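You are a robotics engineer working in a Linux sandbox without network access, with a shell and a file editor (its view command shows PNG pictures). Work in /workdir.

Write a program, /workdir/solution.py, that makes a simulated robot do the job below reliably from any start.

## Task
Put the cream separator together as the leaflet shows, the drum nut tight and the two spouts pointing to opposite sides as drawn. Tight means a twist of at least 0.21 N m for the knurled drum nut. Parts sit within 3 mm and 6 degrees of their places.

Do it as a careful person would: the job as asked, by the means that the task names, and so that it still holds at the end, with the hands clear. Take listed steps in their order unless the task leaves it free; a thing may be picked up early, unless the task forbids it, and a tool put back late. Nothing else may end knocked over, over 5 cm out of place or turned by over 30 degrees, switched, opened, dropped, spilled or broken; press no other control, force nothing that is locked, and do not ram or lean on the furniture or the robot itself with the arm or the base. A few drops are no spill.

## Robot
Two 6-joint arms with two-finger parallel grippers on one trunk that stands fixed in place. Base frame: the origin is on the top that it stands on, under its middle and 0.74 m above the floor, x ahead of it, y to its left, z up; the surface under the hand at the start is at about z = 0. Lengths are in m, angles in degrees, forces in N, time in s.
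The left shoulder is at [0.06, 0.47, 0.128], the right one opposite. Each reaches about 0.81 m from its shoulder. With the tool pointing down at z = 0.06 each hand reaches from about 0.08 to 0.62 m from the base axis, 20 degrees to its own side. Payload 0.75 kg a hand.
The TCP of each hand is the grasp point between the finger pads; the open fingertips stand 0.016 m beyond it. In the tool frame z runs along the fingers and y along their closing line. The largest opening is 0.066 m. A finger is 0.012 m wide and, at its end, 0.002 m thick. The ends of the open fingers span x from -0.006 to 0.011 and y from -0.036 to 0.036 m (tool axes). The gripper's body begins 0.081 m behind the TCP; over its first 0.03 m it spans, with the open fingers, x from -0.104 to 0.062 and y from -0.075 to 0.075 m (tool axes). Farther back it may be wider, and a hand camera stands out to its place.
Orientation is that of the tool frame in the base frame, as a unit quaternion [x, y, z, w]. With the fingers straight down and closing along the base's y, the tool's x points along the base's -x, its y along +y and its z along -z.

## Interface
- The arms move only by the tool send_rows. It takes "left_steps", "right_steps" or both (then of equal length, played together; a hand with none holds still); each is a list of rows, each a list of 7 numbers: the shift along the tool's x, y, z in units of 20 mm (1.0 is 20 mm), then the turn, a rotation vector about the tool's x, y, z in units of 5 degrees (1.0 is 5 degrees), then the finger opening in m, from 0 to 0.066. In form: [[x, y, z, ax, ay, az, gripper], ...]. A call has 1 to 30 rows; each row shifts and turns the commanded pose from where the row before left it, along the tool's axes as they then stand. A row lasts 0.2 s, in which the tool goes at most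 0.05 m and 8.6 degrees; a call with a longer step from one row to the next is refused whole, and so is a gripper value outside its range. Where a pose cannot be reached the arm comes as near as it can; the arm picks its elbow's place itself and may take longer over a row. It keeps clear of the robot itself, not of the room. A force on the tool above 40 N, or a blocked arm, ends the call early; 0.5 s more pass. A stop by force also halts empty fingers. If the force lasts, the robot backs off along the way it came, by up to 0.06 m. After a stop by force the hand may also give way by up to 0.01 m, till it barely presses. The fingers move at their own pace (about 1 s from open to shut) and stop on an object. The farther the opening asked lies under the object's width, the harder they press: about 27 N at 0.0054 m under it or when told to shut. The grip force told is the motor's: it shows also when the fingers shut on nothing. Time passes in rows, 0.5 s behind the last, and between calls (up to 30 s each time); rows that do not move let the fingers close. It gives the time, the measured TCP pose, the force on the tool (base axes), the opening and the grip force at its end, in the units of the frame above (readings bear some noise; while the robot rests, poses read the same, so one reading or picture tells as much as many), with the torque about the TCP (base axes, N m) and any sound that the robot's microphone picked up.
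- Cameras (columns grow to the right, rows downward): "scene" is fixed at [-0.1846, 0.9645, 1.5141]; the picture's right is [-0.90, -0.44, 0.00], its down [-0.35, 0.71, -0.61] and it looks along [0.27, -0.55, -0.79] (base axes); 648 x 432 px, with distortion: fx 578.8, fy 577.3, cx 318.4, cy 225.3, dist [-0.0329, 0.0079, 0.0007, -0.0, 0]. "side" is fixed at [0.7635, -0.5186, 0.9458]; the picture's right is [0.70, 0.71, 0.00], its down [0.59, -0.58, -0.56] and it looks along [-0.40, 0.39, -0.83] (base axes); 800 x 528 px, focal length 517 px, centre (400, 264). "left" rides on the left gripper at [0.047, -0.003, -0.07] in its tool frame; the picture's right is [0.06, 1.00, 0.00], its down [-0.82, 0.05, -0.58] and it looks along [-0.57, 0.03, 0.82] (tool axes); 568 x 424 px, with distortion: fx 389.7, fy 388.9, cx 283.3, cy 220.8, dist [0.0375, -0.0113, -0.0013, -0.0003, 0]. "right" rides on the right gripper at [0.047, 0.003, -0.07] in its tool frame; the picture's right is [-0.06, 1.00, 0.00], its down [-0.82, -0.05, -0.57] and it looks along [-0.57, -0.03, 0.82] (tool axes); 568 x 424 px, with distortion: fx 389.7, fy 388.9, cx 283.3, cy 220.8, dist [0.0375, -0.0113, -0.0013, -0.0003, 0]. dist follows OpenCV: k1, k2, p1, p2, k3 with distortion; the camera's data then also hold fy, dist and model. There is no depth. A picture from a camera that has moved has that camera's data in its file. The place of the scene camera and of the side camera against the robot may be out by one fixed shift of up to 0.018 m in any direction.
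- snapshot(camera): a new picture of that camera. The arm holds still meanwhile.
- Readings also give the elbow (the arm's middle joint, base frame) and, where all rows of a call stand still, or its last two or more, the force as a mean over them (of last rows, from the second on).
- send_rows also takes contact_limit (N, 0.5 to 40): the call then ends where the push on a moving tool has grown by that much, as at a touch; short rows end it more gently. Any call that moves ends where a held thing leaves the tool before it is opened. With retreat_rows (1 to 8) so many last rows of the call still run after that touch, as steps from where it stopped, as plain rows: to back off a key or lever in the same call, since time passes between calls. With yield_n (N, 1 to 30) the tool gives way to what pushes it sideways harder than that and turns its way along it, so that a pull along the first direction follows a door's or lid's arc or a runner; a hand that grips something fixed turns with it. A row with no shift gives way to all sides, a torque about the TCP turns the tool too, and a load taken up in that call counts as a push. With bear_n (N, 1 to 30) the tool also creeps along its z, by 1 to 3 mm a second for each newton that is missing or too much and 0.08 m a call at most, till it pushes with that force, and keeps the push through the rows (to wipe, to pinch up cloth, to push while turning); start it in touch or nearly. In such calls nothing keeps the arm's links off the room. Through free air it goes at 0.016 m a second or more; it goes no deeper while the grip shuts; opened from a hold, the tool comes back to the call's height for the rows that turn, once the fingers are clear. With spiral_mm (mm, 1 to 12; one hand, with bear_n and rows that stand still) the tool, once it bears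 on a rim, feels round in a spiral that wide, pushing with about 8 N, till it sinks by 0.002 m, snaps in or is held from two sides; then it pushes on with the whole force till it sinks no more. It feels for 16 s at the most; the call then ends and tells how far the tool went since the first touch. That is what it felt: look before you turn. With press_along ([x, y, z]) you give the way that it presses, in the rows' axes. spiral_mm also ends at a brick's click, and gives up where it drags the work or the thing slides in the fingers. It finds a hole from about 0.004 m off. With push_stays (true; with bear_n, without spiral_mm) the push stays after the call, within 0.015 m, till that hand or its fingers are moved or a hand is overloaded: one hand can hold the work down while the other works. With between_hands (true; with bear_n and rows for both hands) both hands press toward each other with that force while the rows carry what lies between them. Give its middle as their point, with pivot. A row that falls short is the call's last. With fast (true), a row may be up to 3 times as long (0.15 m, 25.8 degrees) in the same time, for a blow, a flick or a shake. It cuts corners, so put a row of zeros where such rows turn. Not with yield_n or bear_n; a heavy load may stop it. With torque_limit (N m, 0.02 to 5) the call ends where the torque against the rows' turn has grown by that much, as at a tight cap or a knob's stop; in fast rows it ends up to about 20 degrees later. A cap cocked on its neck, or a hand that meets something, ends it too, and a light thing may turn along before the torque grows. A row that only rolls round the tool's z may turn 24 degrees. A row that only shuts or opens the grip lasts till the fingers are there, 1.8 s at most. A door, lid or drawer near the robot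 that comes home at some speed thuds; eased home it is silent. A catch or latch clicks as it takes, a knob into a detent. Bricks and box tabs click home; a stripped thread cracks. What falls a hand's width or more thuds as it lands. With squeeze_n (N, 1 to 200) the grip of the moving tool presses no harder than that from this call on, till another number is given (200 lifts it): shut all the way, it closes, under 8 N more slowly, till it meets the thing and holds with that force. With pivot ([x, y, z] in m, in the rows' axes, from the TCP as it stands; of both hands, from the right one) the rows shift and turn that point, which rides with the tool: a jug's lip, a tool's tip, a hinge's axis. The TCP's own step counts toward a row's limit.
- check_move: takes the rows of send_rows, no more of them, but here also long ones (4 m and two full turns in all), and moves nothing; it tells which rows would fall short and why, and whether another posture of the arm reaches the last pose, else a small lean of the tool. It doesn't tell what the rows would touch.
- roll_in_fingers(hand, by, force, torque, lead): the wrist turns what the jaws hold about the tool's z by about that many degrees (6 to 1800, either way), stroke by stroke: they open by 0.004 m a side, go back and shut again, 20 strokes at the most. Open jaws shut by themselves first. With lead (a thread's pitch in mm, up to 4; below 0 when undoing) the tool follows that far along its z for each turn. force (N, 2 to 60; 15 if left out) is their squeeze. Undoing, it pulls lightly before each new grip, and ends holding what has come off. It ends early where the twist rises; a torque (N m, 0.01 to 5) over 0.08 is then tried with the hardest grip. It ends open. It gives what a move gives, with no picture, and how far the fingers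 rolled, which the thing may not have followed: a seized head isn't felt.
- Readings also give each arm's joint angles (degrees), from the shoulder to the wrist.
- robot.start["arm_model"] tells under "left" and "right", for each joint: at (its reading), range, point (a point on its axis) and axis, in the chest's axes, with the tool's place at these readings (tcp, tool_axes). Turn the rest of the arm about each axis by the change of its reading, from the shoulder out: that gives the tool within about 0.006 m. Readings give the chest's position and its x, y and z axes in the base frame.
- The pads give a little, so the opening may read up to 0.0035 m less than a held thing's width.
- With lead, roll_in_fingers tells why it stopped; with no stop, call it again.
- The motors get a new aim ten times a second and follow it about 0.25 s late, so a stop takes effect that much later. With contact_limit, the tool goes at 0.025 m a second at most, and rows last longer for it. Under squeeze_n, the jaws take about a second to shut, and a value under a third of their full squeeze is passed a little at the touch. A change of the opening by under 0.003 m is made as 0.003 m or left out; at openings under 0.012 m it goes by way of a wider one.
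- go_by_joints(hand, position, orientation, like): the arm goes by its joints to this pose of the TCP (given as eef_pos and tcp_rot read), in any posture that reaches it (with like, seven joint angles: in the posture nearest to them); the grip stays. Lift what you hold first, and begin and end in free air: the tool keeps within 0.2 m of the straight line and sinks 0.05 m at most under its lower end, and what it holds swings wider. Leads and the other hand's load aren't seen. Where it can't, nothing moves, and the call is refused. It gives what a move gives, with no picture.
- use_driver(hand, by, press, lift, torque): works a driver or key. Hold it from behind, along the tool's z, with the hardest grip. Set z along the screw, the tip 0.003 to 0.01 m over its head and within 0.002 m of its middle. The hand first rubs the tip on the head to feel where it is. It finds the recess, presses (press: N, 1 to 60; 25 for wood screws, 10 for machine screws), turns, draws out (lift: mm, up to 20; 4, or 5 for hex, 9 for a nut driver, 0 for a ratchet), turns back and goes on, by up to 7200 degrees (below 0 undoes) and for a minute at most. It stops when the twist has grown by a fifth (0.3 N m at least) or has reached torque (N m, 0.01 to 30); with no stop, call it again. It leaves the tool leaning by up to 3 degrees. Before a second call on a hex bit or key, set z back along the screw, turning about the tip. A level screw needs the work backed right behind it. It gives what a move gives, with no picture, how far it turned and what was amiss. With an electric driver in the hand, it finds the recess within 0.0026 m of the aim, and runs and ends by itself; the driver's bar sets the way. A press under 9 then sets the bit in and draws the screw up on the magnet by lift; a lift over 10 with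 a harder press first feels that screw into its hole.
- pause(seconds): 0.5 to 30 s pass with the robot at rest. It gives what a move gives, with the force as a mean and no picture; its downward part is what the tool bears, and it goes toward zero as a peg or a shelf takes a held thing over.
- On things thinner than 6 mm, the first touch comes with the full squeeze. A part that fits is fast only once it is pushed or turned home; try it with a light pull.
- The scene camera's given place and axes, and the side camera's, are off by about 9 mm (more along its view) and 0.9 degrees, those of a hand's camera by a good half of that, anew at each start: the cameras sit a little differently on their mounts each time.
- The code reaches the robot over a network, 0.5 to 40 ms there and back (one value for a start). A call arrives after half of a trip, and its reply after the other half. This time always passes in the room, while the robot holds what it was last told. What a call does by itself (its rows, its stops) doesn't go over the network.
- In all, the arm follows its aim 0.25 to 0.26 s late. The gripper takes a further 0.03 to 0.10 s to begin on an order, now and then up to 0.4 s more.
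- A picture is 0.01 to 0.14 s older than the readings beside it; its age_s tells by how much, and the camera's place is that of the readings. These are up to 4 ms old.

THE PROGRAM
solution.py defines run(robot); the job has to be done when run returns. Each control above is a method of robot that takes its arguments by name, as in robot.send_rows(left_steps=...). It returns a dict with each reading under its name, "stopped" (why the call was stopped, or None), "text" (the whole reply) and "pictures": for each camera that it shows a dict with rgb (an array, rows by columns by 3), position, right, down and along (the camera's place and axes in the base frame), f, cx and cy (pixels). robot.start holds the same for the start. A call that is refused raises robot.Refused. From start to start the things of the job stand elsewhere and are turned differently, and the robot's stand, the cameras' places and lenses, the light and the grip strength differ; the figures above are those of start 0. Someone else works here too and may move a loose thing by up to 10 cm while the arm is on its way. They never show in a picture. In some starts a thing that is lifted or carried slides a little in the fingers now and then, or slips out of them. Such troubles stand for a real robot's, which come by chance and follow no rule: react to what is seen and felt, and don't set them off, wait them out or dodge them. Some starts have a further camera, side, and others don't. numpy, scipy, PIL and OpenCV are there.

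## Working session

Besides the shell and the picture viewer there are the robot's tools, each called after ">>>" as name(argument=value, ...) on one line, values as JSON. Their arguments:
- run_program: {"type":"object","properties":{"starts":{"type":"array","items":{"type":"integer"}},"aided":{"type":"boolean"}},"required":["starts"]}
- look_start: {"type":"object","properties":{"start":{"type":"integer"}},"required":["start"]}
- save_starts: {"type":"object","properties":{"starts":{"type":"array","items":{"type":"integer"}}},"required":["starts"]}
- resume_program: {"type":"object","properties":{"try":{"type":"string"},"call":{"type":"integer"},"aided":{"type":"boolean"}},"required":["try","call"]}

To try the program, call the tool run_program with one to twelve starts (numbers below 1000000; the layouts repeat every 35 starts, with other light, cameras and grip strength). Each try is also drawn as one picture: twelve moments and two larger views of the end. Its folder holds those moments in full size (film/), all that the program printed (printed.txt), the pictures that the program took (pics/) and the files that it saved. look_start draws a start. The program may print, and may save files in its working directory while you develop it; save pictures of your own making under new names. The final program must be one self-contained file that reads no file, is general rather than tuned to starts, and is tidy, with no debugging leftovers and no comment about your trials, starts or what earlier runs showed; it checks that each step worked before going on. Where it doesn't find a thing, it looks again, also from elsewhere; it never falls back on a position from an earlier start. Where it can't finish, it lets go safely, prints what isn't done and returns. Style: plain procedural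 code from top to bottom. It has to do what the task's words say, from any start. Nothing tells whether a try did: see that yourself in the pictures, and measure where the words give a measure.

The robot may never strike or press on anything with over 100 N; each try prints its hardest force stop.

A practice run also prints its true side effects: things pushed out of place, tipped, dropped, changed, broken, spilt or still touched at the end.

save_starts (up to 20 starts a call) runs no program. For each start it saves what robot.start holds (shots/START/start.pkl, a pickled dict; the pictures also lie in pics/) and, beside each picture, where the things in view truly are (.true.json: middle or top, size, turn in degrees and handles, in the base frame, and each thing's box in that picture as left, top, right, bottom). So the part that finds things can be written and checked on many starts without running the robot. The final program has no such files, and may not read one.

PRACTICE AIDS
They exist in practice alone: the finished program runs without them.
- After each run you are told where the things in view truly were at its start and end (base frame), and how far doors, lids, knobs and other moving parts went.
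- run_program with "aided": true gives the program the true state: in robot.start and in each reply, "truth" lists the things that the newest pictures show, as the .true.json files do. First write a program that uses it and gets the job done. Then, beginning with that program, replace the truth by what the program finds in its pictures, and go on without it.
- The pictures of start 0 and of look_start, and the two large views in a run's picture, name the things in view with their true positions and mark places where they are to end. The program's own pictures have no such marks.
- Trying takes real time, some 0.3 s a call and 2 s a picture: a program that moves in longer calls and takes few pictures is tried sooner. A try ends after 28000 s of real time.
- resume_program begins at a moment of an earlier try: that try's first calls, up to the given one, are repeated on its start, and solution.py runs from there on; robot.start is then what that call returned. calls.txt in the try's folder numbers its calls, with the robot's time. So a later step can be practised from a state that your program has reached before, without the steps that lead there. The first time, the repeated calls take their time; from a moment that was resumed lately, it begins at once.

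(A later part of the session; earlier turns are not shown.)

```bash
cd /workdir; ls; wc -l src/*.py dev/*.py dev/*.sh; ls runs | tail -30
```

```text
__pycache__
dev
pics
runs
shots
solution.py
src
start0
   182 src/10_head.py
    81 src/20_shapes.py
   243 src/30_vision.py
    93 src/35_room.py
   221 src/40_motion.py
   139 src/50_model.py
   204 src/60_finding.py
   188 src/65_looking.py
   585 src/70_handling.py
    59 src/90_main.py
    23 dev/acc.py
    82 dev/cal0.py
     9 dev/crop.py
    24 dev/dyn0.py
    24 dev/dyn1.py
    20 dev/dyn2.py
    21 dev/e1.py
    35 dev/e2.py
    13 dev/e3.py
    23 dev/e4.py
     8 dev/ed.py
    41 dev/exp1.py
    34 dev/exp2.py
    41 dev/exp3.py
    25 dev/exp4.py
    18 dev/exp5.py
    28 dev/exp6.py
    93 dev/fake.py
    60 dev/fing.py
   105 dev/geo.py
   132 dev/harness.py
    21 dev/kerr.py
    39 dev/kin.py
    14 dev/lay.py
    12 dev/leaf.py
    50 dev/logs.py
    15 dev/mont.py
    13 dev/plot.py
    38 dev/quant.py
    14 dev/rect.py
    26 dev/refine.py
    74 dev/shapes.py
    10 dev/t1.py
    25 dev/t2.py
    15 dev/t3.py
    11 dev/t4.py
    53 dev/t5.py
    34 dev/t6.py
    21 dev/t7.py
    16 dev/t8.py
    52 dev/vis0.py
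     3 dev/build.sh
     3 dev/nt.sh
  3413 total
014_start0
015_start0
016_start0
016_start13
017_start0
017_start13
017_start16
017_start30
018_start0
019_start10
019_start3
019_start4
019_start5
019_start6
019_start7
019_start8
019_start9
020_start11
020_start12
020_start14
020_start15
020_start17
020_start19
020_start20
020_start21
020_start22
020_start23
020_start24
020_start26
021_start17
```

```bash
cd /workdir; cat src/10_head.py src/20_shapes.py
```

```text
"""Puts the cream separator together.

All parts are found and measured by fitting their outlines in the pictures of the hand cameras.
The same fits calibrate the arms. Lengths are in mm and angles in radians unless a name or a
comment says otherwise; a pose is a 4 x 4 matrix.
"""
from types import SimpleNamespace as Record

import cv2
import numpy as np
from scipy.sparse.csgraph import dijkstra
from scipy.spatial import cKDTree
from scipy.spatial.transform import Rotation

DEG = np.pi / 180
X, Y, Z = np.eye(3)
HANDS = ("left", "right")


class Mishap(Exception):
    """Something did not go as meant; the step in hand is begun again."""


# ---------------------------------------------------------------------------------------------
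# Poses and kinematics

SHOULDER = {"left": np.array([60.0, 470.0, 128.0]), "right": np.array([60.0, -470.0, 128.0])}
JOINT_SIGNS = {"left": np.array([-1, 1, 1, -1, 1, -1]), "right": np.ones(6)}
UPPER_ARM = np.array([60.0, 0.0, 300.0])
FOREARM = 300.0
WRIST_TO_TOOL = 199.7
JOINT_RANGE = np.array([[-170, -100, 16, -165, 12, -170], [170, 67, 172, 165, 123, 170]]) * DEG


def frame(position=(0, 0, 0), rotation=np.eye(3)):
    pose = np.eye(4)
    pose[:3, :3], pose[:3, 3] = rotation, position
    return pose


def turn(vector):
    """The rotation matrix of a rotation vector."""
    return cv2.Rodrigues(np.array(vector, float))[0]


def turn_between(start, end):
    """The rotation vector, in outer axes, that takes one pose's axes to another's."""
    return Rotation.from_matrix(end[:3, :3] @ start[:3, :3].T).as_rotvec()


def moved(pose, shift=(0, 0, 0), spin=(0, 0, 0)):
    """The pose shifted, and turned about its own origin, both in outer axes."""
    return frame(pose[:3, 3] + shift, turn(spin) @ pose[:3, :3])


def raised(pose, height):
    return moved(pose, height * Z)


def turned_about(pose, centre, spin):
    return frame(centre, turn(spin)) @ frame(-centre) @ pose


def carry(pose, points):
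    return points @ pose[:3, :3].T + pose[:3, 3]


def local(pose, points):
    return (points - pose[:3, 3]) @ pose[:3, :3]


def invert(pose):
    return np.linalg.inv(pose)


def length(vectors):
    return np.linalg.norm(vectors, axis=-1)


def unit(vectors):
    return vectors / np.maximum(length(vectors), 1e-12)[..., None]


def wrap(angle):
    return (angle + np.pi) % (2 * np.pi) - np.pi


def yaw_of(pose):
    return np.arctan2(pose[1, 0] - pose[0, 1], pose[0, 0] + pose[1, 1])


def lean_of(pose):
    return np.arccos(np.clip(pose[2, 2], -1, 1))


def aligned(pose, other):
    """The pose moved onto the origin and z axis of another, without a turn about that axis."""
    axis = np.cross(pose[:3, 2], other[:3, 2])
    angle = np.arctan2(length(axis), pose[:3, 2] @ other[:3, 2])
    return frame(other[:3, 3], turn(unit(axis) * angle) @ pose[:3, :3])


def pointing(yaw, tilt):
    """Tool axes with a level closing line and the fingers tilted from straight down toward yaw."""
    return turn(yaw * Z) @ turn((np.pi - tilt) * Y)


def grid(*axes):
    return np.stack(np.meshgrid(*axes, indexing="ij"), -1).reshape(-1, len(axes)).astype(float)


def span(half, step):
    count = int(round(half / step))
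    return np.arange(-count, count + 1) * step


def chain(hand, q):
    """The tool's pose at these joint angles, each joint's axis, and a point on each axis."""
    waist = turn(q[0] * Z)
    upper = waist @ turn(q[1] * Y)
    fore = upper @ turn(q[2] * Y)
    rolled = fore @ turn(q[3] * Z)
    tool = rolled @ turn(q[4] * Y) @ turn(q[5] * Z)
    shoulder = SHOULDER[hand]
    elbow = shoulder + upper @ UPPER_ARM
    wrist = elbow + FOREARM * fore[:, 2]
    axes = np.array([Z, waist[:, 1], waist[:, 1], fore[:, 2], rolled[:, 1], tool[:, 2]])
    points = np.array([shoulder, shoulder, elbow, wrist, wrist, wrist])
    return frame(wrist + WRIST_TO_TOOL * tool[:, 2], tool), axes, points


def unchain(hand, pose):
    """The joint angles for a tool pose, elbow up; None where the arm is too short."""
    wrist = pose[:3, 3] - WRIST_TO_TOOL * pose[:3, 2] - SHOULDER[hand]
    upper, crook = length(UPPER_ARM), np.arctan2(UPPER_ARM[0], UPPER_ARM[2])
    cosine = (wrist @ wrist - upper ** 2 - FOREARM ** 2) / (2 * upper * FOREARM)
    if abs(cosine) > 1:
        return None
    bend = np.arccos(cosine)
    waist = np.arctan2(wrist[1], wrist[0])
    rise = (np.arctan2(length(wrist[:2]), wrist[2])
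            - np.arctan2(FOREARM * np.sin(bend), upper + FOREARM * cosine))
    rest = (turn(waist * Z) @ turn((rise + bend) * Y)).T @ pose[:3, :3]
    return np.array([waist, rise - crook, bend + crook, np.arctan2(rest[1, 2], rest[0, 2]),
                     np.arccos(np.clip(rest[2, 2], -1, 1)), np.arctan2(rest[2, 1], -rest[2, 0])])


def true_joints(arm):
    return arm.read + arm.offsets


def tool_pose(arm, q=None):
    """Where the tool truly is, by the arm's calibration."""
    return arm.stand @ chain(arm.hand, true_joints(arm) if q is None else q)[0]


def joints_for(arm, pose):
    """The true joint angles that put the tool at this pose; None if they are out of range."""
    q = unchain(arm.hand, invert(arm.stand) @ pose)
    return q if q is not None and joint_room(arm, q) > 0 else None


def joint_room(arm, q):
    """How far the nearest joint is from the end of its range."""
    read = q - arm.offsets
    return min((read - JOINT_RANGE[0]).min(), (JOINT_RANGE[1] - read).min(), q[2] - 24 * DEG, read[2] - 22 * DEG)


def read_pose(reading, hand):
    return frame(1000 * np.array(reading[hand + "_eef_pos"]),
                 Rotation.from_quat(reading[hand + "_tcp_rot"]).as_matrix())


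def read_joints(reading, hand):
    """The joint readings, made finer with the help of the pose reading."""
    q = np.array(reading[hand + "_joint angles"])[[0, 1, 3, 4, 5, 6]] * DEG * JOINT_SIGNS[hand]
    pose, axes, points = chain(hand, q)
    told = read_pose(reading, hand)
    rows = np.vstack([np.cross(axes, pose[:3, 3] - points).T, axes.T * 900, np.eye(6) * 1200])
    gaps = np.r_[told[:3, 3] - pose[:3, 3], turn_between(pose, told) * 900, np.zeros(6)]
    return q + np.linalg.lstsq(rows * np.r_[[10] * 3, [1] * 9][:, None],
                               gaps * np.r_[[10] * 3, [1] * 9], rcond=None)[0]


# ---------------------------------------------------------------------------------------------
# Shapes: a profile (radius, height) that is turned about the z axis, or straight edges

def shape(colour, profile=(), faint=(), edges=(), box=None, rest=0.0):
    """faint: profile corners that make no edge in a picture; box: the low and high corner of
    what stands out from the profile; rest: the height at which it is laid out."""
    profile = np.array(profile, float).reshape(-1, 2)
    radius, height = profile.max(0, initial=0)
    return Record(colour=colour, profile=profile, faint=faint, rest=rest, radius=radius, height=height,
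                  edges=np.array(edges, float).reshape(-1, 2, 3), distances=None,
                  box=None if box is None else np.array(box, float))


def polyline(*corners):
    return list(zip(corners, corners[1:]))


def mirrored(edges):
    return edges + [[(x, -y, z) for x, y, z in edge] for edge in edges]


def arc(radius, height, start, end, centre=(0, 0)):
    return polyline(*[(centre[0] + radius * np.cos(angle), centre[1] + radius * np.sin(angle), height)
                      for angle in np.linspace(start, end, 7) * DEG])


def finger_corners(opening):
    """The outline of the finger on the tool's +y side, as its hand's camera sees it."""
    corners = np.array([[15.0, 15.1, -15], [8.8, 1.55, 16.1], [8.8, 0.05, 16.1], [-1.0, -0.1, 15.9],
                        [-17.85, 4.6, -30]])
    return corners + Y * opening / 2


SHAPES = {
    "base": shape("red", [(72.1, 0), (72.1, 6), (70.1, 8), (62, 8), (53, 65), (46.6, 65), (46.6, 70),
                          (44.8, 72), (42, 72), (42.1, 65), (14, 65), (14, 67), (0, 67)], faint=(7, 10)),
    "bottom": shape("white", [(10, 0), (10, 15), (32, 15), (32, 21), (26, 21), (25, 24), (7, 24), (7, 87),
                              (5.8, 87), (5.8, 97), (5, 97), (5, 100), (0, 100)], faint=(0, 1, 8, 9, 10)),
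    "seal": shape("black", [(30, 0), (30, 4), (26.3, 4), (26.3, 0), (30, 0)], faint=(4,), rest=16),
    "distributor": shape("white", [(25, 0), (25, 1.8), (13.4, 15.4), (10, 15.3), (10, 53), (9.4, 54),
                                   (7.3, 54), (7.3, 0)], faint=(5,)),
    "disc": shape("white", [(25.5, 0), (25.5, 1.7), (13.85, 15), (10.5, 15), (10.5, 13), (24, 0.1)],
                  faint=(4, 5), rest=20.7),
    "top disc": shape("yellow", [(25.5, 0), (25.5, 1.7), (13.8, 14.5), (13.8, 23.1), (10.45, 23.1),
                                 (10.45, 14), (24, 0.1)], faint=(5, 6), rest=20.7),
    "hood": shape("white", [(31.05, 0), (31.05, 37), (18, 52), (18, 62), (7.4, 62), (7.4, 58)], faint=(5,)),
    "nut": shape("yellow", [(16, 0), (16, 14), (6.25, 14), (6.25, 0)]),
    "skim spout": shape("blue", [(51, 0), (51, 60), (46.7, 60), (46.5, 65), (44.9, 67), (43.3, 67),
                                 (43.5, 55.5), (47, 55), (47, 38.5), (36, 38.4), (36, 35.5)],
                        box=[(50, -9, 26), (117, 9, 49)]),
    "cream spout": shape("yellow", [(51, 0), (51, 46), (46.7, 46), (46.5, 51), (44.9, 53), (43.3, 53),
                                    (43.5, 41.5), (47, 41), (47, 24.3), (36, 22.5), (36, 19)], faint=(10,),
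                         box=[(50, -9, 10), (117, 9, 35)]),
    "chamber": shape("white", [(51, 0), (51, 38), (48.5, 38), (47, 36.5), (47, 12), (24.5, 12), (24.5, 19),
                               (22.5, 19), (21.5, 18), (21.5, 12), (0, 12)]),
    "float": shape("orange", [(20, 0), (20, 9.8), (8, 9.8), (8, 22.8), (7, 24), (0, 24)]),
    "bowl": shape("white", [(46.5, 0), (46.5, 8), (85.9, 35.3), (85.9, 72.1), (82.3, 72.1), (82.3, 35.4),
                            (48, 10.1), (11, 10.1), (11, 28), (7.4, 28), (6, 26.5), (6, 10)], faint=(0, 1, 11)),
    "tap": shape("black", [(5.5, 0), (5.5, 59.6), (11, 59.6), (11, 82), (9, 84), (0, 84)], faint=(1,)),
    "holder": shape("white", [(26, 0), (26.1, 5.3), (10.9, 7), (11.1, 27.6), (6.1, 27.6), (6, 5)], faint=(5,)),
    "peg": shape("blue", [(14, 0), (14, 22), (10, 36), (0, 36)]),
    "seal stand": shape("white", [(50, 0), (50, 6), (40, 16), (0, 16)]),
    "arm foot": shape("black", [(110, 0), (110, 20), (60, 20), (60, 150), (0, 150)]),
    "pole": shape("black", [(52, 0), (52, 90), (25, 90), (25, 600), (0, 600)]),
    "leaflet": shape("white", box=[(0, -212, 0), (170, 212, 305)]),
}

# Edges that tell how a thing is turned about its axis
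LEAFLET_LEAN = turn(27 * DEG * Y)
MARKS = {
    "base": mirrored(arc(3.8, 11, 0, 360, (47.1, 47.1)) + arc(3.8, 11, 0, 360, (-47.1, 47.1))),
    "bottom": (polyline(*[(10.8 * x, 10.8 * y, 0) for x, y in ((1, 1), (-1, 1), (-1, -1), (1, -1), (1, 1))])
               + mirrored([[(x, 10.8, z), (x, 10.8, z + 5)] for x in (-10.8, 10.8) for z in (0, 2, 4, 6, 8, 10)])),
    "skim spout": mirrored([[(53, y, 48), (115, y, 38)] for y in (6.3, 8.9)]),
    "cream spout": mirrored([[(53, y, 34), (115, y, 22)] for y in (6.3, 8.9)]),
    "seal": mirrored([[(-33, y, 0), (33, y, 0)] for y in (14.5, 21.7)]
                     + polyline((-36, 0, -10), (-36, 40, -10), (36, 40, -10), (36, 0, -10))),
    "leaflet": mirrored(polyline((0, 0, 2), (0, 210, 2), LEAFLET_LEAN @ (0, 210, 290))),
}
```

```bash
cd /workdir; cat src/30_vision.py src/35_room.py
```

```text
# ---------------------------------------------------------------------------------------------
# Fitting shapes in pictures

def make_view(picture):
    rgb = picture["rgb"]
    told = frame(1000 * np.array(picture["position"]), Rotation.from_matrix(
        np.array([picture["right"], picture["down"], picture["along"]]).T).as_matrix())
    return Record(rgb=rgb, told=told, pose=told, light=None, directions=None, colours=None, adjusted=False,
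                  focal=np.array([picture["f"], picture.get("fy", picture["f"])]),
                  centre=np.array([picture["cx"], picture["cy"]]),
                  lens=np.array(picture.get("dist", np.zeros(5))),
                  size=np.array(rgb.shape[1::-1]), covered=np.zeros(rgb.shape[:2], np.uint8))


def project(view, points):
    seen = local(view.pose, points)
    depth = np.maximum(seen[..., 2], 1.0)
    x, y = np.clip(seen[..., 0] / depth, -9, 9), np.clip(seen[..., 1] / depth, -9, 9)
    k1, k2, p1, p2, k3 = view.lens
    r2 = np.minimum(x * x + y * y, 1.5)
    gain = 1 + r2 * (k1 + r2 * (k2 + r2 * k3))
    return view.centre + view.focal * np.stack([x * gain + 2 * p1 * x * y + p2 * (r2 + 2 * x * x),
                                                y * gain + 2 * p2 * x * y + p1 * (r2 + 2 * y * y)], -1)


def pixel_motion(view, points):
    """For each point, the 2 x 3 matrix that tells how its pixel moves when it does."""
    seen = local(view.pose, points)
    slope = seen[:, :2] / seen[:, 2:]
    axes = view.pose[:3, :3].T
    return (axes[:2] - slope[:, :, None] * axes[2]) * (view.focal / seen[:, 2:])[:, :, None]


def pixels_on_level(view, pixels, height):
    """Where the rays of these pixels meet a level plane."""
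    rays = np.c_[(pixels - view.centre) / view.focal, np.ones(len(pixels))] @ view.pose[:3, :3].T
    eye = view.pose[:3, 3]
    return eye + rays * ((height - eye[2]) / np.minimum(rays[:, 2], -1e-3))[:, None]


def in_sight(view, pixels, border=4):
    inside = ((pixels > border) & (pixels < view.size - 1 - border)).all(-1)
    column, row = pixels[inside].astype(int).T
    inside[inside] = view.covered[row, column] == 0
    return inside


def hidden_by(profile, points, eye):
    """Which points a turned profile hides from the eye; all in the profile's own frame."""
    rays = unit(eye - points)
    rays[np.abs(rays[:, 2]) < 1e-4, 2] = 1e-4
    (r, z), (dr, dz) = profile[:-1].T, np.diff(profile, axis=0).T
    t0, t1 = (z - points[:, 2:]) / rays[:, 2:], dz / rays[:, 2:]
    x0, y0 = points[:, :1] + t0 * rays[:, :1], points[:, 1:2] + t0 * rays[:, 1:2]
    x1, y1 = t1 * rays[:, :1], t1 * rays[:, 1:2]
    a, b, c = x1 * x1 + y1 * y1 - dr * dr + 1e-30, x0 * x1 + y0 * y1 - r * dr, x0 * x0 + y0 * y0 - r * r
    square = b * b - a * c
    root = np.sqrt(np.maximum(square, 0))
    hit = np.zeros(square.shape, bool)
    for s in ((root - b) / a, (-root - b) / a):
        hit |= (square > 0) & (s >= 0) & (s <= 1) & (t0 + s * t1 > 0.5)
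    return hit.any(1)


def outline(form, eye, spacing):
    """Points on the edges that a shape shows to the eye, and their tangents, in its own frame."""
    points, tangents = [], []
    reach, bearing = max(length(eye[:2]), 1e-6), np.arctan2(eye[1], eye[0])
    for index, (r, z) in enumerate(form.profile):
        if r > 0 and index not in form.faint:
            count = int(np.clip(2 * np.pi * r / spacing, 10, 120))
            angles = bearing + (np.arange(count) + 0.5) * 2 * np.pi / count
            cos, sin = np.cos(angles), np.sin(angles)
            points.append(np.stack([r * cos, r * sin, np.full(count, z)], 1))
            tangents.append(np.stack([-sin, cos, np.zeros(count)], 1))
    lines = list(form.edges)
    for index, ((r0, z0), (r1, z1)) in enumerate(zip(form.profile, form.profile[1:])):
        if z1 - z0 > 2.5 and not {index, index + 1} <= set(form.faint):
            cosine = (r0 + (r1 - r0) * (eye[2] - z0) / (z1 - z0)) / reach
            for angle in bearing + np.array([-1, 1]) * np.arccos(cosine) if abs(cosine) < 1 else ():
                side = np.array([np.cos(angle), np.sin(angle), 0])
                lines.append((r0 * side + z0 * Z, r1 * side + z1 * Z))
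    for start, end in lines:
        along, ray = end - start, unit(eye - start)
        count = int(np.clip(length(along - ray * (along @ ray)) / spacing, 1, 60))
        points.append(start + along * ((np.arange(count) + 0.5) / count)[:, None])
        tangents.append(np.tile(unit(along), (count, 1)))
    points, tangents = np.vstack(points), np.vstack(tangents)
    shown = ~hidden_by(form.profile, points, eye) if len(form.profile) else slice(None)
    return points[shown], tangents[shown]


def unhidden(points, eye, others):
    """Which points no other thing hides from the eye."""
    shown = np.ones(len(points), bool)
    rays = eye - points
    for other in others:
        form = other.shape
        offset = carry(other.pose, Z * form.height / 2) - points
        along = np.clip((offset * rays).sum(1) / (rays * rays).sum(1), 0, 1)
        near = shown & (length(offset - along[:, None] * rays) < np.hypot(form.radius, form.height / 2))
        if near.any() and len(form.profile):
            shown[near] = ~hidden_by(form.profile, local(other.pose, points[near]), local(other.pose, eye))
    return shown


def visible_edges(view, form, pose, others=(), pixel_step=3.0):
    """Edge points of a shape that the picture should show, their normals in the picture, and the
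    share of its outline that they make up."""
    eye = view.pose[:3, 3]
    spacing = pixel_step * length(carry(pose, Z * form.height / 2) - eye) / view.focal[0]
    points, tangents = outline(form, local(pose, eye), spacing)
    total = max(len(points), 1)
    points, tangents = carry(pose, points), tangents @ pose[:3, :3].T
    keep = in_sight(view, project(view, points)) & (local(view.pose, points)[:, 2] > 10)
    keep[keep] = unhidden(points[keep], eye, others)
    points, tangents = points[keep], tangents[keep]
    along = unit(project(view, points + 0.1 * tangents) - project(view, points))
    return points, along[:, ::-1] * [1, -1], len(points) / total


def direction_maps(view):
    """For each of twelve directions, how clearly each pixel lies on an edge across it."""
    if view.directions is None:
        image = cv2.GaussianBlur(view.rgb.astype(np.float32), (0, 0), 0.6)
        gain = 0.5 / np.sqrt(cv2.blur(image, (5, 5)) + 4)
        gx, gy = cv2.Sobel(image, -1, 1, 0) * gain, cv2.Sobel(image, -1, 0, 1) * gain
        xx, xy, yy = (cv2.transform(product, np.ones((1, 3))) for product in (gx * gx, gx * gy, gy * gy))
        power = xx + yy
        strength = power / (power + 0.5 * cv2.GaussianBlur(power, (0, 0), 2.5) + 2) * (view.covered == 0)
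        angle = (np.arctan2(2 * xy, xx - yy) * (128 / np.pi)).round().astype(int).astype(np.uint8)
        maps = []
        for index in range(12):
            table = (255 * np.cos(np.pi * (np.arange(256) / 256 - index / 12)) ** 8).astype(np.float32)
            maps.append(cv2.GaussianBlur(strength * cv2.LUT(angle, table), (0, 0), 1.1).astype(np.uint8))
        view.directions = np.stack(maps)
        view.directions[:, [0, -1]] = view.directions[:, :, [0, -1]] = 0
    return view.directions


def colour_maps(view):
    """Which pixels have each of the parts' colours, against the grey of the table."""
    if view.colours is None:
        rgb = cv2.GaussianBlur(view.rgb, (0, 0), 0.8) + np.float32(6)
        sample = rgb[::6, ::6][view.covered[::6, ::6] == 0]
        tint = sample.max(1) / sample.min(1)
        grey = np.median(sample[tint < max(1.35, np.quantile(tint, 0.2))], axis=0)
        r, g, b = cv2.split(rgb / grey)
        view.colours = {"red": (r > 1.45 * g) & (g < 1.3 * b), "orange": (r > 1.3 * g) & (g > 1.2 * b),
                        "yellow": (g > 1.25 * b) & (r > 0.9 * g) & (r < 1.55 * g), "blue": b > 1.3 * r}
        plain = ~np.any(list(view.colours.values()), axis=0)
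        view.colours.update(black=plain & (g < 0.7), white=plain & (g > 0.5))
    return view.colours


def colour_share(view, form, fit):
    """The share of a fit's edges that have the shape's colour on one side at least."""
    sides = [np.clip(fit.pixels + k * fit.normals + 0.5, 0, view.size - 1).astype(int) for k in (-2, 2)]
    mask = colour_maps(view)[form.colour]
    return np.mean(np.any([mask[side[:, 1], side[:, 0]] for side in sides], axis=0))


def edge_scores(view, points, normals, shifts):
    """For each shift of the points, how well they lie on edges of the picture (0 to 1)."""
    maps = direction_maps(view)
    layers = np.round(np.arctan2(normals[:, 1], normals[:, 0]) * 12 / np.pi).astype(np.int32) % 12
    start, motion = project(view, points) + 0.5, pixel_motion(view, points)
    column, row = (np.clip((shifts @ motion[:, k].T + start[:, k]).astype(np.int32), 0, view.size[k] - 1)
                   for k in (0, 1))
    return maps.ravel()[(layers * view.size[1] + row) * view.size[0] + column].mean(1) / 255


def ranked_poses(view, form, poses, shifts, others=()):
    """These poses, each with the best of these shifts, in the order of how well they lie on edges."""
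    ranked = []
    for pose in poses:
        points, normals, _ = visible_edges(view, form, pose, others, 6.0)
        every = len(points) // 100 + 1
        scores = edge_scores(view, points[::every], normals[::every], shifts) if len(points) >= 10 else None
        ranked.append((0.0, pose) if scores is None else (scores.max(), moved(pose, shifts[scores.argmax()])))
    return [pose for _, pose in sorted(ranked, key=lambda entry: -entry[0])]


def sight_shifts(view, pose, across, along):
    """A grid of shifts across and along the line of sight, about a pixel and a half apart."""
    ray = pose[:3, 3] - view.pose[:3, 3]
    step = max(1.5 * length(ray) / view.focal[0], across / 14)
    side = unit(np.cross(ray, view.pose[:3, 1]))
    axes = np.array([side, np.cross(unit(ray), side), unit(ray)])
    return grid(span(across, step), span(across, step), span(along, 4 * step)) @ axes


def find_edges(view, pixels, normals, width):
    """For each pixel, the offset along its normal to the most likely edge, and that edge's strength."""
    if view.light is None:
        view.light = cv2.GaussianBlur((view.rgb / np.float32(255)) ** 2.2, (0, 0), 0.6)
    offsets = span(np.ceil(2.5 * width) + 1, 0.5)
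    line = pixels[:, None] + offsets[:, None] * normals[:, None]
    beside = (normals[:, ::-1] * [1, -1])[:, None]
    colours = sum(cv2.remap(view.light, (line + k * beside).astype(np.float32), None, cv2.INTER_LINEAR,
                            borderMode=cv2.BORDER_REPLICATE) for k in (-1, 0, 1)) / 3
    change = length(colours[:, 2:] - colours[:, :-2])
    before, middle, after = change[:, :-2], change[:, 1:-1], change[:, 2:]
    offsets, strength = offsets[2:-2], 30 * middle / (colours[:, 2:-2].mean(2) + 0.002) ** 0.77
    merit = ((middle >= after) & (middle > before)) * np.sqrt(strength) * np.exp(-0.5 * (offsets / width) ** 2)
    pick = np.arange(len(pixels)), merit.argmax(1)
    a, b, c = before[pick], middle[pick], after[pick]
    fine = np.clip(0.25 * (a - c) / np.minimum(a - 2 * b + c, -1e-6), -0.5, 0.5)
    return offsets[pick[1]] + fine, strength[pick] * (merit[pick] > 0)


def spread(shift, spin):
    """The covariance of a pose that is unsure by so much along and about each axis."""
    return np.diag(np.r_[np.ones(3) * shift, np.ones(3) * spin] ** 2)


def fit_pose(view, form, pose, others=(), slack=spread(3.0, 2 * DEG), widths=(2.0, 1.5, 1.0, 1.0),
             expected=None):
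    """Draws a shape's pose onto the picture's edges, held near the expected pose by its slack.
    Gives None if too little of it is in sight."""
    start = pose if expected is None else expected
    stiffness = np.linalg.inv(slack)
    for index, width in enumerate(widths):
        if index % 2 == 0:
            points, normals, share = visible_edges(view, form, pose, others)
            if len(points) < 20:
                return None
            own = local(pose, points)
        points = carry(pose, own)
        offsets, strength = find_edges(view, project(view, points), normals, width)
        weights = 2 * np.clip((strength - 2) / 8, 0, 1) / (1 + (offsets / (0.7 * width)) ** 2) ** 2
        shift = np.einsum("ni,nij->nj", normals, pixel_motion(view, points))
        rows = np.c_[shift, np.cross(points - pose[:3, 3], shift)]
        information, pull = rows.T @ (rows * weights[:, None]), rows.T @ (weights * offsets)
        back = np.r_[start[:3, 3] - pose[:3, 3], turn_between(pose, start)]
        step = np.linalg.solve(information + stiffness, pull + stiffness @ back)
        pose = moved(pose, step[:3], step[3:])
    rest = np.linalg.solve(information + stiffness / 30, pull - information @ step)
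    return Record(pose=pose, unbiased=moved(pose, rest[:3], rest[3:]), information=information,
                  share=share, pixels=project(view, carry(pose, own)), normals=normals,
                  quality=np.mean((np.abs(offsets - rows @ step) < 0.8) & (strength > 3)))


# ---------------------------------------------------------------------------------------------
# Keeping clear of things

TIPS = np.array([3.9, 0.0, 16.0])      # the middle between the fingertips, in the tool's frame
FAR = 40.0                             # wider gaps all count the same
HAND_BOXES = np.array([[(-22, -76, -108), (24, 76, -81)], [(24, -12, -92), (64, 12, -66)],
                       [(-106, -32, -145), (-22, 32, -83)], [(-40, -35, -230), (35, 35, -108)]], float)


def box_points(box, step=16):
    points = grid(*[np.linspace(low, high, int((high - low) / step) + 2) for low, high in box.T])
    return points[((points == box[0]) | (points == box[1])).any(1)]


def hand_points(opening, tips=True):
    """Points all over the hand, in the tool's frame."""
    points = [box_points(box) for box in HAND_BOXES]
    for back in (0, 6) * tips + (12, 18, 25, 33, 42, 52, 62, 74, 86):
        flare = min(back, 60)
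        across = np.linspace(-1 - 0.37 * flare, 8.8 + 0.2 * flare + 10 * (back > 50), 3 + back // 25)
        faces = opening / 2 + np.array([0.1 * flare, 1.5 + 0.433 * flare])
        points.append(grid(across, np.r_[faces, -faces], [TIPS[2] - back]))
    return np.vstack(points)


def shape_points(form):
    """Points all over a shape, in its own frame."""
    points = [] if form.box is None else [box_points(form.box, 12)]
    for start, end in zip(form.profile, form.profile[1:]):
        for r, z in np.linspace(start, end, int(length(end - start) / 15) + 1, endpoint=False):
            angles = np.linspace(0, 2 * np.pi, int(r / 2.2) + 5)
            points.append(np.c_[r * np.cos(angles), r * np.sin(angles), np.full(len(angles), z)])
    return np.vstack(points)


def load_points(arm):
    """Points all over the hand and what it holds."""
    points = hand_points(arm.width if arm.held else max(arm.opening, arm.width))
    return np.vstack([points, carry(arm.hold, shape_points(arm.held.shape))]) if arm.held else points


def gaps_to(thing, points):
    """How far each point is from a thing."""
    form, own = thing.shape, local(thing.pose, points)
    gaps = np.full(points.shape[:-1], FAR)
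    if len(form.profile):
        if form.distances is None:
            corners = np.vstack([form.profile, [form.profile[-1, 0], form.profile[0, 1]]]) + [0, FAR]
            free = np.ones((int(2 * (form.height + 2 * FAR)), int(2 * (form.radius + FAR))), np.uint8)
            cv2.fillPoly(free, [np.round(2 * corners).astype(np.int32)], 0)
            form.distances = cv2.distanceTransform(free, cv2.DIST_L2, 5) / 2
        rows, columns = form.distances.shape
        gaps = form.distances[np.clip(2 * (own[..., 2] + FAR) + 0.5, 0, rows - 1).astype(int),
                              np.minimum(2 * np.hypot(own[..., 0], own[..., 1]) + 0.5, columns - 1).astype(int)]
    if form.box is not None:
        gaps = np.minimum(gaps, length(own - np.clip(own, *form.box)))
    return gaps


def present(w, *but):
    return [thing for thing in w.things if thing.state != "gone" and not any(thing is other for other in but)]


def other_arm(w, arm):
    return w.arms[HANDS[1 - HANDS.index(arm.hand)]]


def arm_points(arm, q, cloud):
    """Points all over the forearm, and those of a cloud that rides with the tool."""
    tool, axes, joints = chain(arm.hand, q)
    sides = 35 * np.array([axes[2], np.cross(axes[2], axes[3])])
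    forearm = np.linspace(joints[2], joints[3], 11)[:, None] + np.vstack([sides, -sides])
    return carry(arm.stand, np.vstack([carry(tool, cloud), forearm.reshape(-1, 3)]))


def room(w, arm, path, cloud, *but):
    """For each of these joint angles, the narrowest gap between the arm and what is around it."""
    points = np.array([arm_points(arm, q, cloud) for q in path])
    low, high = points.min((0, 1)), points.max((0, 1))
    gaps = np.minimum(points[..., 2].min(1) - w.floor, FAR)
    for thing in present(w, arm.held, *but) + w.fixtures:
        form = thing.shape
        middle = carry(thing.pose, Z * form.height / 2)
        if form.box is not None or (length(middle - np.clip(middle, low, high))
                                    < np.hypot(form.radius, form.height / 2) + FAR):
            gaps = np.minimum(gaps, gaps_to(thing, points).min(1) - 5 * (thing.name == "tap"))
    other = other_arm(w, arm)
    if other.held:
        tree = cKDTree(arm_points(other, true_joints(other), load_points(other)))
        gaps = np.minimum(gaps, tree.query(points, distance_upper_bound=2 * FAR)[0].min(1) - 20)
    return gaps
```

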